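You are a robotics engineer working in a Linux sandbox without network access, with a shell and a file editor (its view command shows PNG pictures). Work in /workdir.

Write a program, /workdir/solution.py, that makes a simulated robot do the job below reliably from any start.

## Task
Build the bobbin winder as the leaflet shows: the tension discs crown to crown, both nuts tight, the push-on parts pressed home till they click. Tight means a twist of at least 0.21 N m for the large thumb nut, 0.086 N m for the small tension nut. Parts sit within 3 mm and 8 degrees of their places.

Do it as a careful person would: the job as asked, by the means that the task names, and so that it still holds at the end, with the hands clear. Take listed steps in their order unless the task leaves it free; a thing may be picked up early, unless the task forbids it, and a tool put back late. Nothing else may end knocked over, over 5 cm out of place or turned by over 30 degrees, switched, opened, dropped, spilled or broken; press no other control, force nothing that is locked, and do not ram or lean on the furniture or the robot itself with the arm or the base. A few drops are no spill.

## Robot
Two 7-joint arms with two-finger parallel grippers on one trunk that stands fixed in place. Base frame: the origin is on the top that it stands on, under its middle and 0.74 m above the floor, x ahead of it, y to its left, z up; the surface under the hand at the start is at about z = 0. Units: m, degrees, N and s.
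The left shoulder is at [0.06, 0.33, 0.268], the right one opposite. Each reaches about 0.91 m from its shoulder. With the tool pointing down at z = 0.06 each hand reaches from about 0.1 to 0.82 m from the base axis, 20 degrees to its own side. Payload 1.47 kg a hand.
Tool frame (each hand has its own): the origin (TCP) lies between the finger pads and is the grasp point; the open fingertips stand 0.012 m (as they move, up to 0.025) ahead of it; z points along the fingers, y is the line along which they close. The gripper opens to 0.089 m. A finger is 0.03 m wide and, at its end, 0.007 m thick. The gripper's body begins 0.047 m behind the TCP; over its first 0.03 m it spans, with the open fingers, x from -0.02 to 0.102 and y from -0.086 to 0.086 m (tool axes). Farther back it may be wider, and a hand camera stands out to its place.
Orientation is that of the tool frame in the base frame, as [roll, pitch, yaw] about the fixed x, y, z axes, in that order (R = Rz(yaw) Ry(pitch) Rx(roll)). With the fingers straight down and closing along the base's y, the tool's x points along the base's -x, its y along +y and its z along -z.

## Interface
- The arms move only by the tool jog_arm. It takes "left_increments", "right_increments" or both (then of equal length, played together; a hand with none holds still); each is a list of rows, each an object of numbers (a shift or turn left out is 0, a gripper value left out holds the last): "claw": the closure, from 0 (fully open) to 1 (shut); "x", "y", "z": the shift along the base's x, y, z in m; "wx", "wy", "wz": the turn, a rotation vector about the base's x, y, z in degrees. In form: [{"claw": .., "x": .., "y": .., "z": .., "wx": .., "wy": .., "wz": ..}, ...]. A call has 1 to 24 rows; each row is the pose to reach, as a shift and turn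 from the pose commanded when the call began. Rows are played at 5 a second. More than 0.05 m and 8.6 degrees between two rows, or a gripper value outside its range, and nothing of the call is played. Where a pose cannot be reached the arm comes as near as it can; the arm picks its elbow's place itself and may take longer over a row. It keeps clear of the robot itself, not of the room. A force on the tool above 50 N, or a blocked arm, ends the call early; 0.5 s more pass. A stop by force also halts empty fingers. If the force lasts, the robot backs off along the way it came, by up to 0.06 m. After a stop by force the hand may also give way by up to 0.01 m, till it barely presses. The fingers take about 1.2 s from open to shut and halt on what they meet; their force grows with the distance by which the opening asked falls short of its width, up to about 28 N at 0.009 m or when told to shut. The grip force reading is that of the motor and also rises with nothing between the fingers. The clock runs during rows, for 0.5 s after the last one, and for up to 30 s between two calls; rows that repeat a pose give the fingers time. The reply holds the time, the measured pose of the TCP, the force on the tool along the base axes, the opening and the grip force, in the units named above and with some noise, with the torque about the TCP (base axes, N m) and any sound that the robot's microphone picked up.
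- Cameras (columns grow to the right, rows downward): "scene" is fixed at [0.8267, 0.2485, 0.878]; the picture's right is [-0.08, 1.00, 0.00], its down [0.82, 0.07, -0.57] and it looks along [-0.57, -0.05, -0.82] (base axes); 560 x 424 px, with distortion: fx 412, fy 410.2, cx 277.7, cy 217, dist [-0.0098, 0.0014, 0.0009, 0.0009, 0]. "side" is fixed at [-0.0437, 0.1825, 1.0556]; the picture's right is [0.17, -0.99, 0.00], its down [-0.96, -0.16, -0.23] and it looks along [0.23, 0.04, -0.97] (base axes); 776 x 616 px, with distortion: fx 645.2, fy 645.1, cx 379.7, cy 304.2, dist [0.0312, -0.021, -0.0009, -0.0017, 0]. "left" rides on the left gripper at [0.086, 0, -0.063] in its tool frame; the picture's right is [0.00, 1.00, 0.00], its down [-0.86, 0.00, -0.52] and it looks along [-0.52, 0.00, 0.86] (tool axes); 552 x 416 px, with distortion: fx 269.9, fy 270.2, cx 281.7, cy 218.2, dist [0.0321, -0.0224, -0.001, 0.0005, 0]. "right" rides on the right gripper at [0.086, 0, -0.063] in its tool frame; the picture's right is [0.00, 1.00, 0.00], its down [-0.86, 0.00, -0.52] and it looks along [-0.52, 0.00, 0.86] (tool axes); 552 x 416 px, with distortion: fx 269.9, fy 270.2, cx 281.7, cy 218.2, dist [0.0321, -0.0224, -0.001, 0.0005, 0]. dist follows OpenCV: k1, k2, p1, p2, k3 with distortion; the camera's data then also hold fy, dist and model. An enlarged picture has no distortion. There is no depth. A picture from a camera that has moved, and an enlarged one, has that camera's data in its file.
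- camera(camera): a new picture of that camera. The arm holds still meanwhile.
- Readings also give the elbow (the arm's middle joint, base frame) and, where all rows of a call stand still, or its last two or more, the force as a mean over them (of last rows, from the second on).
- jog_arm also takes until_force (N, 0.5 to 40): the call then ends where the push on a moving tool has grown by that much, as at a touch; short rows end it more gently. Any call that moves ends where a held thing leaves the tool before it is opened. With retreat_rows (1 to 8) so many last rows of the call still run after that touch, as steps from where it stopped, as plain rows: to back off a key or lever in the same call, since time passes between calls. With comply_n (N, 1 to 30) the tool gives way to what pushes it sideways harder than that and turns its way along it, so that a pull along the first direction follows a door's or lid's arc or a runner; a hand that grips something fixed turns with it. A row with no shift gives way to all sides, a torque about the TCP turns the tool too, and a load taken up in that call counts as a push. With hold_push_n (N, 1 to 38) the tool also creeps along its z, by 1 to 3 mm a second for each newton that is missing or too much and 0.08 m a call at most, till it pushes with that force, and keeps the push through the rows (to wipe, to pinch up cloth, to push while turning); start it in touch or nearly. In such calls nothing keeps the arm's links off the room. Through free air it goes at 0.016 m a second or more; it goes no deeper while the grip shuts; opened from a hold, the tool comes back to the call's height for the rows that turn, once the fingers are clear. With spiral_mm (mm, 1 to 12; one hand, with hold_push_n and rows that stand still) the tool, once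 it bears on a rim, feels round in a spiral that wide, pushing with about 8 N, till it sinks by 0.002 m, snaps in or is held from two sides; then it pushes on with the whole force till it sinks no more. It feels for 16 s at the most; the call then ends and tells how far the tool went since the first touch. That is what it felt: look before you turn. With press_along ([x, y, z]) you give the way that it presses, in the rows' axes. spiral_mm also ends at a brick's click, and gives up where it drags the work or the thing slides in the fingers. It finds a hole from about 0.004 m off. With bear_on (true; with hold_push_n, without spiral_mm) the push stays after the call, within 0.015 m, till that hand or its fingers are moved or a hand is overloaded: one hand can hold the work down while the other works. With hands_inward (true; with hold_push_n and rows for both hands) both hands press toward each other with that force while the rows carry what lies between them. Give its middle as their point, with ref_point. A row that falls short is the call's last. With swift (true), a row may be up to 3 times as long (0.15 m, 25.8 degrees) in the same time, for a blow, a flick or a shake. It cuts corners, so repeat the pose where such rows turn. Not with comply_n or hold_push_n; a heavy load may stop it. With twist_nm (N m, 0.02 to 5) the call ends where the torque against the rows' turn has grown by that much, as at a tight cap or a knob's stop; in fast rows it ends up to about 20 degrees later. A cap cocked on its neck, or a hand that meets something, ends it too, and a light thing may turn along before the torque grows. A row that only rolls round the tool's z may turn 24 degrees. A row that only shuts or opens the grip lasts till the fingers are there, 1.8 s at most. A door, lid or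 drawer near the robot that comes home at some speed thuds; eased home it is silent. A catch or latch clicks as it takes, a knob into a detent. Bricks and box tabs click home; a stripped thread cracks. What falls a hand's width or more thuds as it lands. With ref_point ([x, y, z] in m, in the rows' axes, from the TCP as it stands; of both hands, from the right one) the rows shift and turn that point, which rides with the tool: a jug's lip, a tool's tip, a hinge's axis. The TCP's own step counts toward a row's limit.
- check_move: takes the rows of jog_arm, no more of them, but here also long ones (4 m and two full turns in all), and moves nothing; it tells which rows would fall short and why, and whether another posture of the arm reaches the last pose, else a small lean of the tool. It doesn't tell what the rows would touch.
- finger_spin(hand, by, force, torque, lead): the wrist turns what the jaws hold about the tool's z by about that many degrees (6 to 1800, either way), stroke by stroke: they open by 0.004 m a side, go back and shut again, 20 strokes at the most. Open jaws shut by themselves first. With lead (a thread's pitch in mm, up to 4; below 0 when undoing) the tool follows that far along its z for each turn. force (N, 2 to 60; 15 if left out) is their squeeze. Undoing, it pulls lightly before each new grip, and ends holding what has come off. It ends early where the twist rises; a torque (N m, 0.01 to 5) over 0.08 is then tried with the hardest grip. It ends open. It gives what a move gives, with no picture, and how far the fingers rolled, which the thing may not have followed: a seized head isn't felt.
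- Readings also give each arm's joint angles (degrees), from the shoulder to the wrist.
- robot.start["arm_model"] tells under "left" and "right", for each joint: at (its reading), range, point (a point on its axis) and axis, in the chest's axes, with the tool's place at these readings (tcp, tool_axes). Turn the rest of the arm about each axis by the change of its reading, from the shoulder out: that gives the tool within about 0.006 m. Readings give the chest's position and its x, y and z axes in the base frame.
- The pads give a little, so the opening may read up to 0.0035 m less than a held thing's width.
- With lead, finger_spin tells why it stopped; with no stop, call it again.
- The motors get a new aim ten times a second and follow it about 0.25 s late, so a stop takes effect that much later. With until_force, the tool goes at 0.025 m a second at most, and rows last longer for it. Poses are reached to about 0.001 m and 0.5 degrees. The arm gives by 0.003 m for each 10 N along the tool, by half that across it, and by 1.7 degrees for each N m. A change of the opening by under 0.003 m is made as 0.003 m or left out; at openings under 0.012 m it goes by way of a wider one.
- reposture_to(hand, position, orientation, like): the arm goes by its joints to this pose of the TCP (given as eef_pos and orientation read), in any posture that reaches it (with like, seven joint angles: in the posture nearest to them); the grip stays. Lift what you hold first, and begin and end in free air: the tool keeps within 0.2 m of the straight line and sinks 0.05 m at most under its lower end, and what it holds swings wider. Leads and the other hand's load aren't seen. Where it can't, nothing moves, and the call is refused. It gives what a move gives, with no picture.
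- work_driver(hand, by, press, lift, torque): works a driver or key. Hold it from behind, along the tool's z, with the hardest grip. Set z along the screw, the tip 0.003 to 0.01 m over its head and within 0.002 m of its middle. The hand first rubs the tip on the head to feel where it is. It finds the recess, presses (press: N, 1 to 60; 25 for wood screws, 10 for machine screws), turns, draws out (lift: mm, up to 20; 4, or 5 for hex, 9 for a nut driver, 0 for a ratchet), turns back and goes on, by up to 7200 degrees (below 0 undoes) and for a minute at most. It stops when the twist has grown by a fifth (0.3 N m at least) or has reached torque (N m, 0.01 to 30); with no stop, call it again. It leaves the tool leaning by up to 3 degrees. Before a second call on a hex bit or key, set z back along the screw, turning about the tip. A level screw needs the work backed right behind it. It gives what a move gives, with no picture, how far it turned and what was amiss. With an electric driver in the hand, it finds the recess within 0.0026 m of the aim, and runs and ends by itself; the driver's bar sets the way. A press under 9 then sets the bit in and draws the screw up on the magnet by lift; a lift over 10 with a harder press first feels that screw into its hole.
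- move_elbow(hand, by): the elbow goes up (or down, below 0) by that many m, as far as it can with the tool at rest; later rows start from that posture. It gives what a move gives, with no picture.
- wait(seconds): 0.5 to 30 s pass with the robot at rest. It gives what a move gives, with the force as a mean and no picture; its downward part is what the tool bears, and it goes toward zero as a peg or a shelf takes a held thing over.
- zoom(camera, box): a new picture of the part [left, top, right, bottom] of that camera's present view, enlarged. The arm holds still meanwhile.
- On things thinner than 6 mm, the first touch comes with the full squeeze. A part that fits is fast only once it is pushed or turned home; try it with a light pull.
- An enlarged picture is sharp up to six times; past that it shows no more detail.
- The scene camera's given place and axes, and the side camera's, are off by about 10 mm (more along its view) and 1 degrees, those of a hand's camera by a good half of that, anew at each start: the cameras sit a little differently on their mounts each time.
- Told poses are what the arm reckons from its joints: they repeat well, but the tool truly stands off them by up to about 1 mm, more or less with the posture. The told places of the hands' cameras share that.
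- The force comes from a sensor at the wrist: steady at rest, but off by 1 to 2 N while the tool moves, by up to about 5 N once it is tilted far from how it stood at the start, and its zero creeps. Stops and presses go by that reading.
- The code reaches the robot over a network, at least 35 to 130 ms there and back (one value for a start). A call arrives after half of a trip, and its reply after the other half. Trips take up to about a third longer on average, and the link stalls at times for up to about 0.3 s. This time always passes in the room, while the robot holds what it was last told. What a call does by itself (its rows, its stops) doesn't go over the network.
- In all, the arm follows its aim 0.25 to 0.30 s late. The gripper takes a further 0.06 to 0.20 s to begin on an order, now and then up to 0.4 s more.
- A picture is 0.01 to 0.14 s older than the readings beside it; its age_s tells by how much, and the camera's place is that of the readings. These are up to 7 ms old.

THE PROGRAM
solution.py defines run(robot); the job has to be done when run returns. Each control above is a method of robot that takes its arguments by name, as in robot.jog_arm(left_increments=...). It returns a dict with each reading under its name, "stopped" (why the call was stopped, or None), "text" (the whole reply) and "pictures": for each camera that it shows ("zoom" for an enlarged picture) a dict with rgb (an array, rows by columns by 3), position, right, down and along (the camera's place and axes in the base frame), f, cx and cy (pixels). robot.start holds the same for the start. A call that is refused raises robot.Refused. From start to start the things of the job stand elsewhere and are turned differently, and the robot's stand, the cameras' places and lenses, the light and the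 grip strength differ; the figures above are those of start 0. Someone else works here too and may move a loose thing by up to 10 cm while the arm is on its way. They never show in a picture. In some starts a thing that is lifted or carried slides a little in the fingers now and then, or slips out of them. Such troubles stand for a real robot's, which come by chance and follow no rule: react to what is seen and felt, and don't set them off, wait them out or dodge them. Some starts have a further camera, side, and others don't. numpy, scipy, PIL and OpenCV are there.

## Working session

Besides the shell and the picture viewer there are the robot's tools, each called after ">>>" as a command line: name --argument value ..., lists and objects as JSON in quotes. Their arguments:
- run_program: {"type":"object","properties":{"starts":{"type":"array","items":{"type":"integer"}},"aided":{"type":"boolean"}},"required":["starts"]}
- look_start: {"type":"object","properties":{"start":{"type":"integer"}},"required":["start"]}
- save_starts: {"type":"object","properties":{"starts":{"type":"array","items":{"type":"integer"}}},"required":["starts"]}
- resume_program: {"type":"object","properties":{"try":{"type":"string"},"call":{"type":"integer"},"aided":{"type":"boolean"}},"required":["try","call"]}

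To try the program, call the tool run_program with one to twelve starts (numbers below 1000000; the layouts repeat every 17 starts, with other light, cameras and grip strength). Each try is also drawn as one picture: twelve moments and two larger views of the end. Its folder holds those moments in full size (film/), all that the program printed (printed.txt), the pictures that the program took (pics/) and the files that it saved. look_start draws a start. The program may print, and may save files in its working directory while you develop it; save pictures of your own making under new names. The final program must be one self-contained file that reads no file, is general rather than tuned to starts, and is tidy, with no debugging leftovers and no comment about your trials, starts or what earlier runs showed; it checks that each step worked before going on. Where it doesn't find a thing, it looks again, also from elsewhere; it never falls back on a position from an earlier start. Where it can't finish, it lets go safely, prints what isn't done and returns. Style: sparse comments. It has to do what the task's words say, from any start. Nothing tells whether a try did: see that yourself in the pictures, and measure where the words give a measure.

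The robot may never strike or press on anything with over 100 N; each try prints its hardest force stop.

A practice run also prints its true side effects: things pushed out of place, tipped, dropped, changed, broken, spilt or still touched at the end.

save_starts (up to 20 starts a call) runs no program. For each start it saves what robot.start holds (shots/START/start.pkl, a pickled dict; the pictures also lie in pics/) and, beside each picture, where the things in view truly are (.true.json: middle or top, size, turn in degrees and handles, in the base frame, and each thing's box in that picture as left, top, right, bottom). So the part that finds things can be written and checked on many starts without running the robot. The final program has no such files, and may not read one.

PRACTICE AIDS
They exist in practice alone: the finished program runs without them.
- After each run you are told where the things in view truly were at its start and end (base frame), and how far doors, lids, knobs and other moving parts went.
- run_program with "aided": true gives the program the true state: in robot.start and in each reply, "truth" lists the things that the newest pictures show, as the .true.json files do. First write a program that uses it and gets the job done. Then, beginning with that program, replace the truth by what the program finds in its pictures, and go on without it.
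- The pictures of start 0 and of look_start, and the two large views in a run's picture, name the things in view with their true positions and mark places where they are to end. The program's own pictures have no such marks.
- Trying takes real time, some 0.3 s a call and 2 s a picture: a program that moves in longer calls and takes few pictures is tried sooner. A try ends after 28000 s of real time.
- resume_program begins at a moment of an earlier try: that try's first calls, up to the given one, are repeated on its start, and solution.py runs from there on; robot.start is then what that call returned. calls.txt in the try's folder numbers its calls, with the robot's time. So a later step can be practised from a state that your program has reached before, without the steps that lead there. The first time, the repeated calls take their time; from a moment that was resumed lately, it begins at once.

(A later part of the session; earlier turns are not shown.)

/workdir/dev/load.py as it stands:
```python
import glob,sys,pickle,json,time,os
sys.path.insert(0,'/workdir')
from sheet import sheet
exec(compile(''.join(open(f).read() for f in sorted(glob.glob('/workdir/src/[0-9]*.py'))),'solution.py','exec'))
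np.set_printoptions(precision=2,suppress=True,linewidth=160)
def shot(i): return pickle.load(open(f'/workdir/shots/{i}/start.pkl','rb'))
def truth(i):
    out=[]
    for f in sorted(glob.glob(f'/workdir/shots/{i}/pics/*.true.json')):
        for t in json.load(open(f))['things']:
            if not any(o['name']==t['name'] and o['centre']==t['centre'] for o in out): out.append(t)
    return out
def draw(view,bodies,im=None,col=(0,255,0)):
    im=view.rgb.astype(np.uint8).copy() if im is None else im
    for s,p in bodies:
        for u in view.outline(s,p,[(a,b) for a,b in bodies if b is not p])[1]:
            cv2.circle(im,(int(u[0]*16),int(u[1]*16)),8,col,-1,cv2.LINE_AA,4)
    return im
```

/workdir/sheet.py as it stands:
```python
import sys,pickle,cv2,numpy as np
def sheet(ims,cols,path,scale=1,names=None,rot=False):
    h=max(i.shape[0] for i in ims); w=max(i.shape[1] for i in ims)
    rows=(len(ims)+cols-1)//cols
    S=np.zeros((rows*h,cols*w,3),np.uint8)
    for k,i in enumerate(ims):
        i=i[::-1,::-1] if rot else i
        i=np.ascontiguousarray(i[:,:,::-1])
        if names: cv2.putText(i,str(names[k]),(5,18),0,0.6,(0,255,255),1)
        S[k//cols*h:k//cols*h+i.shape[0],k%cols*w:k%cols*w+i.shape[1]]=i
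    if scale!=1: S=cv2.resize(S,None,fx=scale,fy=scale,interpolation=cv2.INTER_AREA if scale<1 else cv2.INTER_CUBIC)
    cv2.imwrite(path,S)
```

```bash
cd /workdir; cat src/60_job.py; cat dev/trace.py; cat dev/rv.py
```

```text
# ---------------------------------------------------------------- building

def common_shift(view, bodies, hiding):
    """How far from their reckoned places the picture shows these bodies, all together."""
    x = fit(lambda x: [(view, solid, moved(pose, x)) for solid, pose in bodies], np.zeros(3), [1, 1, 0.4],
            [2, 1.2, 0.7, 0.5], hiding)
    #L log('   common shift', x)
    return x


class Job(Picker):
    """Puts the parts on, one after the other."""

    def __init__(self, robot):
        super().__init__(robot)
        self.fast, self.misses, self.turns = set(), 0, 0

    def host_of(self, name):
        """The body that a part goes onto, with its pose on the plate."""
        host = PARTS[name].host
        if host == 'crank pin':
            return CRANK_PIN, crank_of(self.built['wheel'])
        return (FIXTURES[host], on_plate(np.eye(4), host)) if host in FIXTURES else (PARTS[host].solid, self.built[host])

    def home(self, name):
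        """A part's place on the plate."""
        return self.host_of(name)[1] @ frame(PARTS[name].seat * Z)

    def assembly(self, hand):
        parts = [body for name, pose in self.built.items() for body in bodies_of(name, hand.plate @ pose)]
        return plate_bodies(hand.plate) + parts

    def goal_of(self, name):
        part, home = PARTS[name], self.plate @ self.home(name)
        rise = max(part.way + 28, CARRY_HEIGHT - home[2, 3])
        lifts = (0,) if name in NUTS else np.arange(0, min(part.way - 4, 37), 2)
        return Goal(home[None] if name == 'wheel' else spun(home), rise, lifts, () if name in NUTS else LEANS)

    def measure_home(self, hand, name):
        """Sees where the part in the hand has to go: by its host, or else by all that stands round it."""
        part, home, (solid, host) = PARTS[name], hand.plate @ self.home(name), self.host_of(name)
        host, tip = hand.plate @ host, apply(home, (part.way - 6 * (solid is not HOLE)) * Z)
        view = self.zoom(hand, tip, 34)
        held = bodies_of(name, view.tool @ hand.grip)
        others = [body for body in self.assembly(hand) if not np.allclose(body[1], host)] + held

        def host_at(x):
            if part.host == 'spool pin':
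                return shifted(host, np.r_[0, 0, 0, np.degrees([-x[1], x[0], 0]) / solid.height])
            return moved(host, (*x, 0))

        def merit(x, slack=0.25):
            return view.support(solid, host_at(x), others, slack)[0] - 0.03 * norm(x)

        starts = sorted(np.mgrid[-3:3.1, -3:3.1].reshape(2, -1).T, key=lambda x: -merit(x, 0.7))
        x = max((fit(lambda x: [(view, solid, host_at(x))], start, [1.5, 1.5], [1.2, 0.7, 0.4, 0.3], others)
                 for start in starts[:4]), key=merit)
        share, length = view.support(solid, host_at(x), others)
        #L log('HOME', name, x, '%.2f %.0f' % (share, length))
        if share > 0.45 and length > 15:
            return host_at(x) @ inverse(host) @ home
        return moved(home, common_shift(self.zoom(hand, tip, 140), self.assembly(hand), held))

    def tool_for(self, hand, pose):
        """The tool's pose that brings the held part to a pose with the least turn."""
        now = hand.aim @ hand.grip
        if hand.held != 'wheel':
            pose = frame(place_of(pose), np.degrees(np.cross(axis_of(now), axis_of(pose)))) @ moved(now, -place_of(now))
        return pose @ inverse(hand.grip)

    def carry(self, hand, name):
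        """Brings the held part over its host; returns how far above its seat the fingers have to let it go."""
        for _ in range(3):
            option = self.reach(self.place_options(hand, name, hand.grip, hand.held_width, self.goal_of(name)))
            if option is None:
                break
            if not self.measure_grip(hand):
                return option.tag[1]
        self.set_down(hand)
        raise Trouble(f'the {name} cannot be put on as it was held')

    def put_on(self, hand, name):
        lift, way, snaps = self.carry(hand, name), PARTS[name].way, self.snaps
        aside = apply(frame(turn=137 * self.misses * Z), 1.1 * bool(self.misses) * X)
        home = moved(self.measure_home(hand, name), aside)
        target = self.tool_for(hand, home)

        def limit(height):
            if name in (*NUTS, 'knob'):
                return 7
            return 15 if height > way - 1.2 else 38 if name in PUSH_ON and not lift else 30 if height > 1.5 else 5

        floor = way - 4 if name in NUTS else lift if lift else -14 if name == 'spool pin' else -2.5
        self.jog(hand, moved(target, (way + 6) * axis_of(home)))
        height = self.ease(hand, target, home, floor, limit, 3, way - 3)
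        #L log('EASED', name, 'h %.2f' % height, 'way', way, 'lift', lift, 'snaps', self.snaps - snaps)
        if height > way - (0.7 if name in NUTS else 3):
            self.misses += 1
            raise Trouble(f'the {name} would not go on')
        self.built[name] = self.home(name)
        if self.snaps > snaps:
            self.fast.add(name)
        if name in NUTS:
            self.screw_down(hand, name)
        self.let_go(hand, hand.width)
        self.sort_out()

    def screw_down(self, hand, name):
        """Spins a nut down its thread, then turns it on with the hardest grip while feeling the twist."""
        pitch, least = NUTS[name]
        hand.empty()
        for _ in range(5):
            reply = self.call('finger_spin', hand=hand.side, by=1800, force=15, torque=1.3 * least, lead=pitch)
            hand.aim = hand.pose
            if reply['stopped'] or hand.pose[2, 3] < self.tool_height(hand, name, 0) - 3:
                break
        if not self.can_jog(hand, hand.aim @ frame(turn=45 * Z)):
            self.jog(hand, hand.aim @ frame(turn=-45 * Z))
        self.call('wait', seconds=1)
        rest, twists = hand.torque[2], [0]
        self.jog(hand, hand.aim, 0, dwell=2)
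        while len(twists) < 20 and max(twists) < 1.45 * least:
            self.jog(hand, hand.aim @ frame(turn=2.2 * Z), dwell=2)
            twists.append(hand.torque[2] - rest)
        #L log('TWISTS', name, np.array(twists), 'over seat %.1f' % (hand.pose[2, 3] - self.tool_height(hand, name, 0)))
        if max(twists) > 1.2 * least:
            self.fast.add(name)

    def tool_height(self, hand, name, gap):
        """The height of a hand that holds a part from above, this far over its seat."""
        hold = PARTS[name].holds[0]
        return (hand.plate @ self.home(name))[2, 3] + gap + hold.height - hold.depth + tip_reach(hold.width)

    def stand_over(self, name, tips, width, rise, yaws=YAWS):
        """Brings a hand over a part on its host; returns it and its pose with the fingertips that far above the seat."""
        options = []
        for hand in self.ready_hands():
            at = apply(hand.plate @ self.home(name), tips * Z) + tip_reach(width) * Z
            options += self.options(hand, [moved(downward(yaw), at) for yaw in yaws], width, rise, hand is not self.busy,
                                    near=(name, PARTS[name].host), held=('unseen',))
        option = self.reach(sorted(options, key=lambda option: option.cost))
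        if option is None:
            raise Trouble(f'no hand gets over the {name}')
        self.set_jaws(option.hand, width)
        return option.hand, option.pose

    def press(self, name, gap):
        """Presses a part home from above with the fingertips."""
        solid, snaps = PARTS[name].solid, self.snaps
        bore = solid.outline[:, 0].min()
        hand, target = self.stand_over(name, solid.height, bore + min(bore + 2, solid.radius - 2) if bore else 0, gap + 45)
        self.jog(hand, raised(target, gap + 7))
        tips = frame(apply(target, tip_reach(hand.width) * Z))
        height = self.ease(hand, target, tips, -6, lambda height: 40 if name in PUSH_ON else 30 if height > 1.5 else 8, 0, gap + 2)
        #L log('PRESSED', name, 'h %.2f' % height, 'snaps', self.snaps - snaps)
        if self.snaps > snaps:
            self.fast.add(name)
        self.withdraw(hand)
        self.set_jaws(hand, 2 * solid.radius + 10)

    def screw_again(self, name, gap):
        hold = PARTS[name].holds[0]
        hand, target = self.stand_over(name, gap + hold.height - hold.depth, hold.width + 8, 45)
        if self.jog(hand, target, step=4, until_force=4):
            raise Trouble(f'the fingers do not get round the {name}')
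        self.screw_down(hand, name)
        self.let_go(hand, hand.width)

    def seen_on_host(self, hand, view, name):
        """The pose on its host that suits a picture of the part best, as a change from its place, and how well."""
        part, home = PARTS[name], hand.plate @ self.home(name)
        others = [(solid, pose) for solid, pose in self.assembly(hand) if solid is not part.solid]
        shift = common_shift(view, others, [(part.solid, home)])
        home, others = moved(home, shift), [(solid, moved(pose, shift)) for solid, pose in others]

        def share(x, slack=0.6):
            return view.support(part.solid, shifted(home, np.array(x, float)), others, slack)[0]

        def fitted(starts):
            x = fit(lambda x: [(view, part.solid, shifted(home, x))], max(starts, key=share), [0.4, 0.4, 1, 3, 3, 1],
                    [1.2, 0.7, 0.4], others)
            return x, share(x, 0.25)

        tilts = np.arange(-6, 6.1, 1.2) if name == 'spool pin' else [0]
        x, score = fitted([(0, 0, z, a, b, 0) for z in (0, 1) for a in tilts for b in tilts])
        if score < 0.6:
            tilts = (-12, 0, 12) if part.solid.height < part.solid.radius else [0]
            higher = fitted([(*z * axis_of(home), a, b, 0) for z in np.arange(1, part.way + 2)
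                             for a in tilts for b in tilts])
            x, score = higher if higher[1] > score + 0.12 else (x, score)
        #L log('CHECK', name, x, '%.2f' % score)
        return x, score

    def check_seat(self, name):
        """Sees how far a part stands above its seat, from other sides if need be."""
        part, hand, crowding = PARTS[name], self.busy, 0
        span, way = 22 + 1.1 * size_of(name), part.way
        middle = middle_of(name, self.plate @ self.home(name))
        near = norm((place_of(hand.pose) - middle)[:2]) < 40 and hand.pose[2, 3] < middle[2] + 150
        for count in range(0 if near else 1, 4):
            if count == 0:
                view = self.zoom(hand, middle, span)
            else:
                hand, view = self.look(self.ready_hands(), middle + way / 2 * Z, 150 + way, span + way,
                                       yaw_costs=crowding, skip=(name, part.host))
                if view is None:
                    break
            crowding = crowding + 5 * np.cos(np.radians(YAWS - heading(view.eye - middle)) / 2) ** 4
            x, score = self.seen_on_host(hand, view, name)
            if score > 0.5:
                if name == 'spool pin':
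                    self.built[name] = inverse(hand.plate) @ shifted(hand.plate @ self.home(name), x * [0, 0, 0, 1, 1, 0])
                return x[2]
        del self.built[name]
        self.fast.discard(name)
        self.last_seen[name] = middle
        self.sort_out()
        raise Trouble(f'the {name} is not in its place')

    def secure(self, name):
        """Tells whether a part is home and fast, and works at it if it is not."""
        gap = self.check_seat(name)
        if gap > (2.5 if name in self.fast else 1.5) or name in (*PUSH_ON, *NUTS) and name not in self.fast:
            (self.screw_again if name in NUTS else self.press)(name, gap)
        elif name == 'knob' and abs(heading(self.built['wheel'][:, 0])) > 2.5 + self.turns / 2:
            self.turn_wheel()
        else:
            return True
        return False

    def find_crank(self):
        """Sees how the wheel stands, by its crank pin or by the knob on that."""
        centre = apply(self.plate @ self.built['wheel'], 20 * Z)
        toward = heading(self.plate[:3, :3] @ self.built['wheel'][:3, 0])
        hand, view = self.look(self.ready_hands(), centre, 200, 140, skip=('axle', *self.built),
                               yaw_costs=self.random.uniform(0, 1.5, len(YAWS)) - np.cos(np.radians(YAWS - toward)))
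        if view is None:
            raise Trouble('the wheel cannot be seen')
        wheel = hand.plate @ self.built['wheel']
        others = [body for body in self.assembly(hand) if body[0] not in (WHEEL, CRANK_PIN, KNOB)]
        wheel = shifted(wheel, fit(lambda x: [(view, WHEEL, shifted(wheel, x))], np.zeros(6), [1, 1, 0.5, 2, 2, 0.1],
                                   [2.5, 1.5, 0.7, 0.4], others))
        bare, capped = find_on_crank(view, wheel, CRANK_PIN), find_on_crank(view, wheel, KNOB, (0, 3, 6, 9, 12))
        score, wheel = max(bare, capped, key=lambda found: found[0])
        #L log('WHEEL', place_of(inverse(hand.plate) @ wheel), 'tilt %.1f bare %.2f capped %.2f angle %.1f' % (tilt_of(wheel), bare[0], capped[0], heading((inverse(hand.plate) @ wheel)[:, 0])))
        if score > 10:
            self.built['wheel'] = moved(inverse(hand.plate), -common_shift(view, others, [(WHEEL, wheel)]) @ hand.plate[:3, :3]) @ wheel
            if capped[0] > bare[0]:
                self.built['knob'] = self.home('knob')
                self.forget(middle_of('knob', self.pose_of('knob')), 14)
        self.sort_out()

    def turn_wheel(self):
        """Leads the knob between the open jaws toward the spindle, where the leaflet shows it."""
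        self.turns += 1
        angle, slack = heading(self.built['wheel'][:, 0]), 3
        yaws = heading(self.plate[:, 0]) + angle + np.array([0, 180])
        hand, target = self.stand_over('knob', 25, 2 * (KNOB.radius + slack), 35, yaws)
        axle = place_of(hand.plate @ self.built['wheel'])
        turn = -np.clip(angle, -40, 40) - np.sign(angle) * np.degrees(slack / CRANK_RADIUS)
        if not self.jog(hand, target, step=4, until_force=4):
            self.jog(hand, frame(axle, turn * Z) @ frame(-axle) @ target, step=3, dwell=1, until_force=25)
        self.let_go(hand, hand.width)

    def back_off(self, name):
        """Clears the hand after a mishap; a part that was lost over its host may have fallen onto it."""
        hand = self.busy
        if hand.held:
            return self.withdraw(hand)
        self.let_go(hand, max(hand.width, PARTS[name].holds[-1].width + 3))

    def build(self, name):
        """Keeps at a part till it is seen to be home."""
        self.misses, trouble = 0, f'the {name} does not come home'
        for _ in range(12):
            try:
                if name == 'knob' and not self.busy.held:
                    self.find_crank()
                if name in self.built:
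                    if self.secure(name):
                        return
                    continue
                if not self.busy.held:
                    self.fetch(name, self.goal_of(name))
                try:
                    self.put_on(self.busy, name)
                except Trouble:
                    if not self.busy.held and norm((self.last_seen[name] - place_of(self.plate @ self.home(name)))[:2]) < 25:
                        self.built[name] = self.home(name)
                    raise
            except Trouble as mishap:
                trouble = str(mishap)
                #L print('MISHAP', TR['t'], trouble)
                self.back_off(name)
        raise Impasse(trouble)

    def leave(self):
        """Puts down whatever is still held and takes the hands up."""
        for hand in self.hands:
            if hand.held:
                self.withdraw(hand)
                self.set_down(hand)
        if self.built:
            self.look([self.busy], apply(self.plate, 30 * Z), 340, 260, skip=PARTS)


def run(robot):
    job, done = Job(robot), []
    #L TR['job'] = job
    try:
        job.survey()
        #L log('LOOSE', {n: round(g.score) for n, g in job.loose.items()})
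        for name in PARTS:
            #L TR['tag'] = name; log('=====', name, TR['t'], time.process_time())
            job.build(name)
            done.append(name)
        print('The bobbin winder is built.')
    except Exception as reason:
        #L log('PRINT TRACE', __import__('traceback').format_exc())
        print(f'Stopped: {reason}. Not done:', ', '.join(name for name in PARTS if name not in done))
    try:
        job.leave()
    except (Trouble, Impasse) as reason:
        print(f'The hands could not be cleared: {reason}.')


# ======== development trace (not part of the final program)
import pickle, time, os
np.set_printoptions(precision=2, suppress=True, linewidth=200)
TR = dict(n=0, views=[], t=0, truth={})
import builtins
def log(*a):
    if 'f' not in TR: TR['f'] = open('log.txt', 'w')
    builtins.print(*a, file=TR['f'], flush=True)
def print(*a):
    builtins.print(*a); log('PRINT', *a)
def _short(v):
    if isinstance(v, list) and v and isinstance(v[0], dict):
        return f"{len(v)}r:" + ' '.join(f"{k}={x * (1000 if k in 'xyz' else 1):.2f}" for k, x in v[-1].items() if abs(x) > 1e-5 or k == 'claw')
    if isinstance(v, list): return str(np.round(v, 3).tolist())
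    return str(v)
def _call(self, control, **a):
    try:
        r = _call0(self, control, **a)
    except Trouble as e:
        log('  REFUSED', control, {k: _short(v) for k, v in a.items()}, e); raise
    TR['t'] = r.get('t', TR['t']); TR['last'] = r; TR['n'] += 1
    if 'truth' in r: TR['truth'] = r['truth']
    side = a.get('hand') or a.get('camera') or ('left' if 'left_increments' in a else 'right')
    h = self.hands[side == 'right']
    if control in ('zoom', 'camera'):
        TR['pic'] = r['pictures'].get('zoom') or r['pictures'][side]
    else:
        extra = ''
        if control == 'wait': h = TR.get('hand', h)
        TR['hand'] = h
        if control == 'reposture_to': extra = 'dq %s' % np.abs(np.degrees(h.joints) - a['like']).max().round(); a = dict(hand=side, like=[round(x) for x in a['like']])
        lines = [l for l in r['text'].split('\n') if not l.startswith(('left_', 'right_', 'chest', 't:', 'truth', 'left joints', 'right joints', 'stopped'))]
        log(f"  [{TR['t']:.1f}] {control}", ' '.join(f'{k}:{_short(v)}' for k, v in a.items()), '->', place_of(h.pose).round(1), f'w{h.width:.1f}', 'F', h.force.round(1), extra, (r['stopped'] or '')[:90], '|', ' / '.join(lines)[:400])
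    return r
_call0 = Rig.call; Rig.call = _call
def _zoom(self, hand, point, span):
    v = _zoom0(self, hand, point, span); v.id = len(TR['views'])
    TR['views'].append(dict(pic=TR['pic'], call=TR['n'], mount=hand.mount.copy(), tool=hand.pose.copy(), width=hand.width, side=hand.side, point=np.array(point), span=span, truth=TR['truth'], t=TR['t'], tag=TR.get('tag'), fn=__import__('sys')._getframe(1).f_code.co_name, grip=hand.grip, held=hand.held, built=dict(getattr(self, 'built', {})), loose={n: g.pose for n, g in getattr(self, 'loose', {}).items()}))
    log(f'  view {v.id} {hand.side} at', np.round(point), span)
    return v
_zoom0 = Rig.zoom; Rig.zoom = _zoom
def truth_grip(hand):
    for t in TR['last'].get('truth', []):
        c = 1000 * np.array(t['centre'])
        m = apply(hand.pose @ hand.grip, PARTS[hand.held].solid.height / 2 * Z)
        if norm(c - m) < 12: log('   truth-est (tool axes)', t['name'], (c - m) @ hand.pose[:3, :3], t['tilt'], round(tilt_of(hand.pose @ hand.grip)))
_run0 = run
def run(robot):
    try:
        _run0(robot)
    finally:
        print('t', TR['t'], 'cpu', round(time.process_time())); dump(TR['job'])
def dump(job):
    st = {k: v for k, v in vars(job).items() if k in ('plate', 'room', 'board', 'leaflet', 'built', 'start_shape', 'fast', 'last_seen')}
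    st['things'] = {k: [tuple(b) for b in v] for k, v in job.things.items()}
    st['hands'] = {h.side: (h.mount, h.plate) for h in job.hands}
    pickle.dump(dict(views=TR['views'], state=st, start=job.robot.start, extra=TR.get('extra')), open('out.pkl', 'wb'))
from load import *
import glob
class Dummy:
    class Refused(Exception): pass
def loadrun(r):
    d=sorted(glob.glob(f'/workdir/runs/{int(r):03d}_*'))[0]
    o=pickle.load(open(d+'/out.pkl','rb')); o['dir']=d
    return o
def mkview(o,i,final=True):
    e=o['views'][i]
    return View(e['pic'],o['state']['hands'][e['side']][0] if final else e['mount'],e['tool'],e['width'])
def mkjob(o,cls=None):
    r=Dummy(); r.start=o['start']; j=(cls or Bench)(r)
    for k,v in o['state'].items():
        if k=='things': j.things={n:[Block(*b) for b in bl] for n,bl in v.items()}
        elif k=='hands':
            for h in j.hands: h.mount,h.plate=v[h.side]
        else: setattr(j,k,v)
    return j
def loadrun2(r,s):
    d=f'/workdir/runs/{int(r):03d}_start{s}'; o=pickle.load(open(d+'/out.pkl','rb')); o['dir']=d; return o
SURVEY={s:(9 if s in (0,2,4,8) else 7 if s==3 else 10) for s in range(17)}
NAMES={'axle bush':'bush','drive wheel':'wheel','flat washer':'washer','bobbin spindle':'spindle','steel bobbin':'bobbin','tension disc':'disc','tension spring':'spring','felt pad':'felt','mint thread spool':'spool','large thumb nut':'large nut','crank knob':'knob','rubber tyre':'tyre','small tension nut':'small nut','guide post':'guide post','spool pin':'spool pin','spool stopper':'stopper'}
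def tname(t):
    n=NAMES.get(t['name'],t['name'])
    return n if n!='disc' else 'lower disc' if t['tilt']<90 else 'upper disc'
def truths(o,upto=None):
    T={}
    for e in o['views'][:upto]:
        for t in e['truth']: T[tname(t)]=t
    return T
import re
def job_at(r,s,i):
    """The job as it stood at view i of a run."""
    o=loadrun2(r,s); j=mkjob(o,Job); e=o['views'][i]
    j.built=dict(e['built']); j.sightings=[{n:Guess(50,1,p)} for n,p in e['loose'].items()]
    for line in open(o['dir']+'/log.txt'):
        if line.startswith(f'  view {i} '): break
        m=re.search(r'reposture_to hand:(\w+) like:(\[.*?\])',line)
        if m: j.hands[m[1]=='right'].joints=np.radians(eval(m[2]))
    for k,h in enumerate(j.hands):
        if 'joints' in e: h.joints=e['joints'][k]
        h.pose=h.aim=h.tools(h.joints[None])[0]
    h=j.busy=j.hands[e['side']=='right']; h.width=e['width']
    if e['held']: h.held,h.held_width=e['held'],e['width']; j.set_grip(h,e['grip'])
    j.sort_out()
    return o,j,h
```

```bash
cd /workdir; grep -nE "force|blocked" runs/023_start10/log.txt | grep -v until_force | cut -c1-330 | head -20; echo; grep -hE "reposture_to" runs/0{18,23}_start*/log.txt | grep -vE "dq [0-9.]+  \|" | cut -c1-250 | head -30
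```

```text
9:  [14.3] reposture_to hand:left like:[-11, 18, 0, 94, 10, 52, 149] -> [667.5 407.  276.5] w89.6 F [-4.3 -0.4  2.1] dq 4.0 stopped (left hand): the force on the tool passed its limit at 92 N (the readings are from | stops so far: 1, the hardest at 92 N
10:  [15.7] reposture_to hand:left like:[22, 23, -40, 93, 28, 56, 138] -> [669.7 413.2 276.9] w89.9 F [-5.8  2.1  3.5] dq 18.0 stopped (left hand): the force on the tool passed its limit at 64 N (the readings are from | stops so far: 2, the hardest at 92 N
11:  [17.0] reposture_to hand:left like:[-46, 31, 40, 83, -9, 59, 141] -> [669.  415.5 276.3] w89.6 F [-5.5 -0.9  3.3] dq 53.0 stopped (left hand): the force on the tool passed its limit at 61 N (the readings are from | stops so far: 3, the hardest at 92 N
12:  [18.5] reposture_to hand:left like:[29, 19, -40, 98, 19, 50, 162] -> [678.  399.9 279.2] w89.3 F [-2.2 -0.1  4.5] dq 5.0 stopped (left hand): the force on the tool passed its limit at 58 N (the readings are from | stops so far: 4, the hardest at 92 N
13:  [19.6] reposture_to hand:left like:[-19, 38, 0, 62, 17, 73, 111] -> [677.  402.7 280.5] w89.9 F [-4.2  1.   3.5] dq 42.0 stopped (left hand): the force on the tool passed its limit at 63 N (the readings are from | stops so far: 5, the hardest at 92 N
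14:  [21.9] reposture_to hand:left like:[-34, 20, 40, 97, -23, 52, -151] -> [663.5 419.2 275.4] w89.9 F [-2.7 -2.8  3.6] dq 276.0 stopped (left hand): the force on the tool passed its limit at 84 N (the readings are from | stops so far: 6, the hardest at 92 N
645:  [545.9] finger_spin hand:left by:1800 force:15 torque:0.273 lead:1.25 -> [265.2 269.9  77.6] w41.6 F [ 0.2 -0.5  0.4]   | stops so far: 6, the hardest at 92 N / fingers rolled: 970.0 / strokes: 6
646:  [607.3] finger_spin hand:left by:1800 force:15 torque:0.273 lead:1.25 -> [264.4 270.2  74.4] w41.9 F [0.1 0.  0.3]   | stops so far: 6, the hardest at 92 N / fingers rolled: 890.0 / strokes: 6
647:  [642.7] finger_spin hand:left by:1800 force:15 torque:0.273 lead:1.25 -> [265.  270.4  73.7] w40.8 F [ 0.   0.1 -0.1]  the twist at the wrist rose to the torque asked for | stops so far: 6, the hardest at 92 N / fingers rolled: 285.0 / strokes: 4
1059:  [1032.9] finger_spin hand:left by:1800 force:15 torque:0.1118 lead:1.0 -> [232.9 147.5  79.7] w31.2 F [0.  0.1 0. ]   | stops so far: 6, the hardest at 92 N / fingers rolled: 1030.0 / strokes: 7
1060:  [1092.3] finger_spin hand:left by:1800 force:15 torque:0.1118 lead:1.0 -> [233.  148.2  75.4] w31.2 F [ 0.  -0.3 -0.2]   | stops so far: 6, the hardest at 92 N / fingers rolled: 900.0 / strokes: 6
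1061:  [1126.4] finger_spin hand:left by:1800 force:15 torque:0.1118 lead:1.0 -> [232.8 148.1  73.9] w30.7 F [-0.1 -0.3  0.1]  the twist at the wrist rose to the torque asked for | stops so far: 6, the hardest at 92 N / fingers rolled: 310.0 / strokes: 4

  REFUSED reposture_to {'hand': 'left', 'position': '[-0.095, 0.111, 0.64]', 'orientation': '[-107.877, 5.685, -162.031]', 'like': '[89.072, -65.064, 28.947, 117.735, -20.275, 67.175, -51.337]'} reposture_to was refused: it found no way there; nothin
  REFUSED reposture_to {'hand': 'left', 'position': '[-0.095, 0.111, 0.64]', 'orientation': '[-107.877, 5.685, -162.031]', 'like': '[89.072, -65.064, 28.947, 117.735, -20.275, 67.175, -51.337]'} reposture_to was refused: it found no way there; nothin
  [334.0] reposture_to hand:left like:[129, -33, 4, 132, 2, 81, 147] -> [-155.7  104.7  100.3] w0.0 F [-0.1  0.   0.7] dq 42.0 stopped (left hand): the held thing left the tool; the commanded pose is now the measured  | 
  REFUSED reposture_to {'hand': 'left', 'position': '[0.228, 0.347, 0.306]', 'orientation': '[-123.185, 14.515, 27.905]', 'like': '[43.829, -22.459, -12.512, 134.746, -23.813, 122.505, 52.444]'} reposture_to was refused: it found no way there; nothin
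  REFUSED reposture_to {'hand': 'left', 'position': '[0.316, 0.208, 0.122]', 'orientation': '[-179.917, -60.431, 92.274]', 'like': '[91.702, 18.05, -41.051, 131.309, -23.32, 85.643, 151.941]'} reposture_to was refused: it found no way there; nothing 
  REFUSED reposture_to {'hand': 'right', 'position': '[0.408, -0.423, 0.38]', 'orientation': '[-180.0, 0.0, -105.0]', 'like': '[-15.005, -21.911, -0.0, 113.59, -0.002, 88.316, 89.998]'} reposture_to was refused: it found no way there; nothing moved
  REFUSED reposture_to {'hand': 'right', 'position': '[0.408, -0.423, 0.38]', 'orientation': '[-180.0, 0.0, -105.0]', 'like': '[-15.005, -21.911, -0.0, 113.59, -0.002, 88.316, 89.998]'} reposture_to was refused: it found no way there; nothing moved
  REFUSED reposture_to {'hand': 'right', 'position': '[0.415, -0.425, 0.428]', 'orientation': '[-179.956, -0.044, -105.074]', 'like': '[-16.352, -18.155, 1.1, 102.345, 0.299, 95.758, 89.799]'} reposture_to was refused: it found no way there; nothing 
  REFUSED reposture_to {'hand': 'right', 'position': '[0.321, -0.4, 0.42]', 'orientation': '[180.0, 0.0, -105.0]', 'like': '[-15.004, -36.372, -0.0, 117.076, -0.005, 99.291, 89.998]'} reposture_to was refused: it found no way there; nothing moved
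  REFUSED reposture_to {'hand': 'right', 'position': '[0.368, -0.412, 0.451]', 'orientation': '[-179.957, -0.177, -105.097]', 'like': '[-16.352, -25.386, 1.1, 104.088, 0.298, 101.246, 89.799]'} reposture_to was refused: it found no way there; nothing
  REFUSED reposture_to {'hand': 'right', 'position': '[0.393, -0.418, 0.463]', 'orientation': '[-179.937, -0.121, -105.076]', 'like': '[-17.026, -19.893, 1.65, 97.594, 0.449, 102.223, 89.699]'} reposture_to was refused: it found no way there; nothing
  REFUSED reposture_to {'hand': 'right', 'position': '[0.372, -0.51, 0.38]', 'orientation': '[180.0, 0.0, -30.0]', 'like': '[-30.005, -21.893, -0.0, 113.575, -0.003, 88.313, -0.003]'} reposture_to was refused: it found no way there; nothing moved
  REFUSED reposture_to {'hand': 'right', 'position': '[0.4, -0.47, 0.428]', 'orientation': '[-179.999, -0.062, -67.574]', 'like': '[-23.853, -18.146, 1.1, 102.338, 0.299, 95.756, 44.799]'} reposture_to was refused: it found no way there; nothing move
  REFUSED reposture_to {'hand': 'right', 'position': '[0.4, -0.47, 0.428]', 'orientation': '[-179.999, -0.062, -67.574]', 'like': '[-23.853, -18.146, 1.1, 102.338, 0.299, 95.756, 44.799]'} reposture_to was refused: it found no way there; nothing move
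  [14.3] reposture_to hand:left like:[-11, 18, 0, 94, 10, 52, 149] -> [667.5 407.  276.5] w89.6 F [-4.3 -0.4  2.1] dq 4.0 stopped (left hand): the force on the tool passed its limit at 92 N (the readings are from | stops so far: 1, the hardest at 92 
  [15.7] reposture_to hand:left like:[22, 23, -40, 93, 28, 56, 138] -> [669.7 413.2 276.9] w89.9 F [-5.8  2.1  3.5] dq 18.0 stopped (left hand): the force on the tool passed its limit at 64 N (the readings are from | stops so far: 2, the hardest at 9
  [17.0] reposture_to hand:left like:[-46, 31, 40, 83, -9, 59, 141] -> [669.  415.5 276.3] w89.6 F [-5.5 -0.9  3.3] dq 53.0 stopped (left hand): the force on the tool passed its limit at 61 N (the readings are from | stops so far: 3, the hardest at 9
  [18.5] reposture_to hand:left like:[29, 19, -40, 98, 19, 50, 162] -> [678.  399.9 279.2] w89.3 F [-2.2 -0.1  4.5] dq 5.0 stopped (left hand): the force on the tool passed its limit at 58 N (the readings are from | stops so far: 4, the hardest at 92
  [19.6] reposture_to hand:left like:[-19, 38, 0, 62, 17, 73, 111] -> [677.  402.7 280.5] w89.9 F [-4.2  1.   3.5] dq 42.0 stopped (left hand): the force on the tool passed its limit at 63 N (the readings are from | stops so far: 5, the hardest at 92
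  [21.9] reposture_to hand:left like:[-34, 20, 40, 97, -23, 52, -151] -> [663.5 419.2 275.4] w89.9 F [-2.7 -2.8  3.6] dq 276.0 stopped (left hand): the force on the tool passed its limit at 84 N (the readings are from | stops so far: 6, the hardest a
  REFUSED reposture_to {'hand': 'left', 'position': '[0.501, 0.003, 0.317]', 'orientation': '[-179.809, -44.985, -22.243]', 'like': '[78.805, -13.527, -39.701, 130.067, -52.309, 23.911, 56.254]'} reposture_to was refused: it found no way there; nothi
  REFUSED reposture_to {'hand': 'left', 'position': '[0.265, 0.208, 0.123]', 'orientation': '[-179.893, -59.367, 90.054]', 'like': '[98.947, 10.402, -40.861, 138.245, -22.568, 86.891, 158.002]'} reposture_to was refused: it found no way there; nothin
  [292.8] reposture_to hand:left like:[20, -13, 0, 153, 0, 40, 69] -> [414.2 136.4 109.5] w0.0 F [ 0.8  1.8 -0.2] dq 53.0 stopped (left hand): the held thing left the tool; the commanded pose is now the measured  | 
  REFUSED reposture_to {'hand': 'left', 'position': '[0.215, 0.266, 0.137]', 'orientation': '[-180.0, 0.0, 120.0]', 'like': '[-15.342, -83.198, 39.108, 175.456, 38.86, 86.727, 107.532]'} reposture_to was refused: it found no way there; nothing moved
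  REFUSED reposture_to {'hand': 'left', 'position': '[0.215, 0.266, 0.137]', 'orientation': '[-180.0, 0.0, 120.0]', 'like': '[-15.342, -83.198, 39.108, 175.456, 38.86, 86.727, 107.532]'} reposture_to was refused: it found no way there; nothing moved
  REFUSED reposture_to {'hand': 'left', 'position': '[0.215, 0.266, 0.137]', 'orientation': '[-180.0, 0.0, 120.0]', 'like': '[-15.342, -83.198, 39.108, 175.456, 38.86, 86.727, 107.532]'} reposture_to was refused: it found no way there; nothing moved
  REFUSED reposture_to {'hand': 'left', 'position': '[0.296, 0.099, 0.123]', 'orientation': '[-178.479, -64.198, 13.15]', 'like': '[80.656, -4.577, 0.171, 158.406, -73.119, 69.421, 151.299]'} reposture_to was refused: it found no way there; nothing m
  REFUSED reposture_to {'hand': 'left', 'position': '[0.335, 0.173, 0.124]', 'orientation': '[179.915, -59.461, 55.24]', 'like': '[103.373, 4.503, -40.459, 144.985, -49.212, 75.375, 150.152]'} reposture_to was refused: it found no way there; nothing 
```

```bash
cd /workdir; ls dev dev/data runs; cat dev/load.py; cat dev/t_plan2.py
```

```text
dev:
armfit.py
ba.py
ba0.pkl
ba2.pkl
ba2.py
data
easestats.py
fitk.py
load.py
mast.py
meas.py
mkdata.py
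parts_meas.py
plates.pkl
rec0.pkl
rec1.pkl
rect.py
resume0.py
rv.py
sec.sh
show.py
show_scan.py
t1.py
t_arm.py
t_arm2.py
t_board.py
t_board2.py
t_c.py
t_c2.py
t_cal.py
t_cal2.py
t_chk.py
t_conf.py
t_crops.py
t_disc.py
t_grip.py
t_k.py
t_lay.py
t_park.py
t_pin.py
t_pin2.py
t_plan.py
t_plan2.py
t_plate.py
t_rec.py
t_rec2.py
t_ring.py
t_s.py
t_seeds.py
t_slab.py
t_stage.py
t_tint.py
t_w.py
t_x.py
trace.py
x_e1.py
x_e2.py
x_e3.py
x_grip.py
x_job.py
x_pose.py
x_survey.py

dev/data:
0.pkl
1.pkl
10.pkl
11.pkl
12.pkl
13.pkl
14.pkl
15.pkl
16.pkl
2.pkl
3.pkl
4.pkl
5.pkl
6.pkl
7.pkl
8.pkl
9.pkl

runs:
002_start8
003_start3
004_start3
005_start3
006_start3
007_start3
008_start3
009_start0
009_start2
009_start4
009_start8
010_start1
010_start10
010_start11
010_start12
010_start13
010_start14
010_start15
010_start16
010_start5
010_start6
010_start7
010_start9
011_start3
011_start7
012_start7
013_start7
014_start3
015_start3
016_start7
017_start0
017_start1
017_start2
017_start3
018_start0
018_start1
018_start2
018_start3
018_start4
018_start5
018_start6
018_start7
019_start3
020_start4
021_start4
022_start4
023_start10
023_start11
023_start12
023_start13
023_start14
023_start15
023_start16
023_start8
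023_start9
import glob,sys,pickle,json,time,os
sys.path.insert(0,'/workdir')
from sheet import sheet
exec(compile(''.join(open(f).read() for f in sorted(glob.glob('/workdir/src/[0-9]*.py'))),'solution.py','exec'))
np.set_printoptions(precision=2,suppress=True,linewidth=160)
def shot(i): return pickle.load(open(f'/workdir/shots/{i}/start.pkl','rb'))
def truth(i):
    out=[]
    for f in sorted(glob.glob(f'/workdir/shots/{i}/pics/*.true.json')):
        for t in json.load(open(f))['things']:
            if not any(o['name']==t['name'] and o['centre']==t['centre'] for o in out): out.append(t)
    return out
def draw(view,bodies,im=None,col=(0,255,0)):
    im=view.rgb.astype(np.uint8).copy() if im is None else im
    for s,p in bodies:
        for u in view.outline(s,p,[(a,b) for a,b in bodies if b is not p])[1]:
            cv2.circle(im,(int(u[0]*16),int(u[1]*16)),8,col,-1,cv2.LINE_AA,4)
    return im
from t_plan import *
s=int(sys.argv[1]); name=sys.argv[2]
j=truejob(s)
for n in PARTS:
    if n==name: break
    put(j,n)
pose=j.loose[name].pose; part=PARTS[name]; goal=j.goal_of(name)
print('pose',place_of(pose),axis_of(pose),'in room',apply(inverse(j.room),place_of(pose)),axis_of(inverse(j.room)@pose),'leaflet v',place_of(inverse(j.room)@j.leaflet[0]))
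def blocker(tool,width,skip):
    sp=carried(tool[None],np.vstack([finger_spheres(width),palm_spheres(width)]))
    d={n:distances(b,sp).min() for n,b in j.things.items() if n not in skip}
    n=min(d,key=d.get); return f'{n} {d[n]:.1f}'
near=(name,j.support_under(middle_of(name,pose))[0])
for hold in part.holds:
  tools,costs=j.grasps(name,pose,hold,goal.leans if len(sys.argv)<4 else ()); seen=set()
  for t,c in zip(tools,costs):
    grip=inverse(t)@pose; rel=tilt_of(grip)
    if rel<105 or c>9: continue
    key=tuple(np.round(np.r_[place_of(grip),20*grip[:3,2]]).astype(int).tolist())
    picks=[j.options(h,[t],hold.width+11,68,c,near,('unseen',))[:1] for h in j.hands]
    if (key,tuple(map(bool,picks))) in seen: continue
    seen.add((key,tuple(map(bool,picks))))
    print(key,'lean %.0f c%.1f'%(180-tilt_of(t),c),blocker(t,hold.width+11,(*near,'unseen')),[[round(p.cost,1) for p in q] for q in picks],'place',[[(round(o.cost,1),int(o.tag[1])) for o in j.place_options(h,name,grip,hold.width,goal)[:1]] for h in j.hands])
if len(sys.argv)>3:
  grip=inverse(tools[0])@pose
  for p in goal.poses[::2]:
    t=p@inverse(grip); r=[]
    for h in j.hands:
      for sw in (0,-.7,.7):
        q,ok=h.postures(t[None],sw); r.append((int(ok[0]),*np.round(j.arm_room(h,q,30))[:,0].astype(int).tolist()))
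    print(blocker(t,hold.width+7,(name,'unseen')),r)
```

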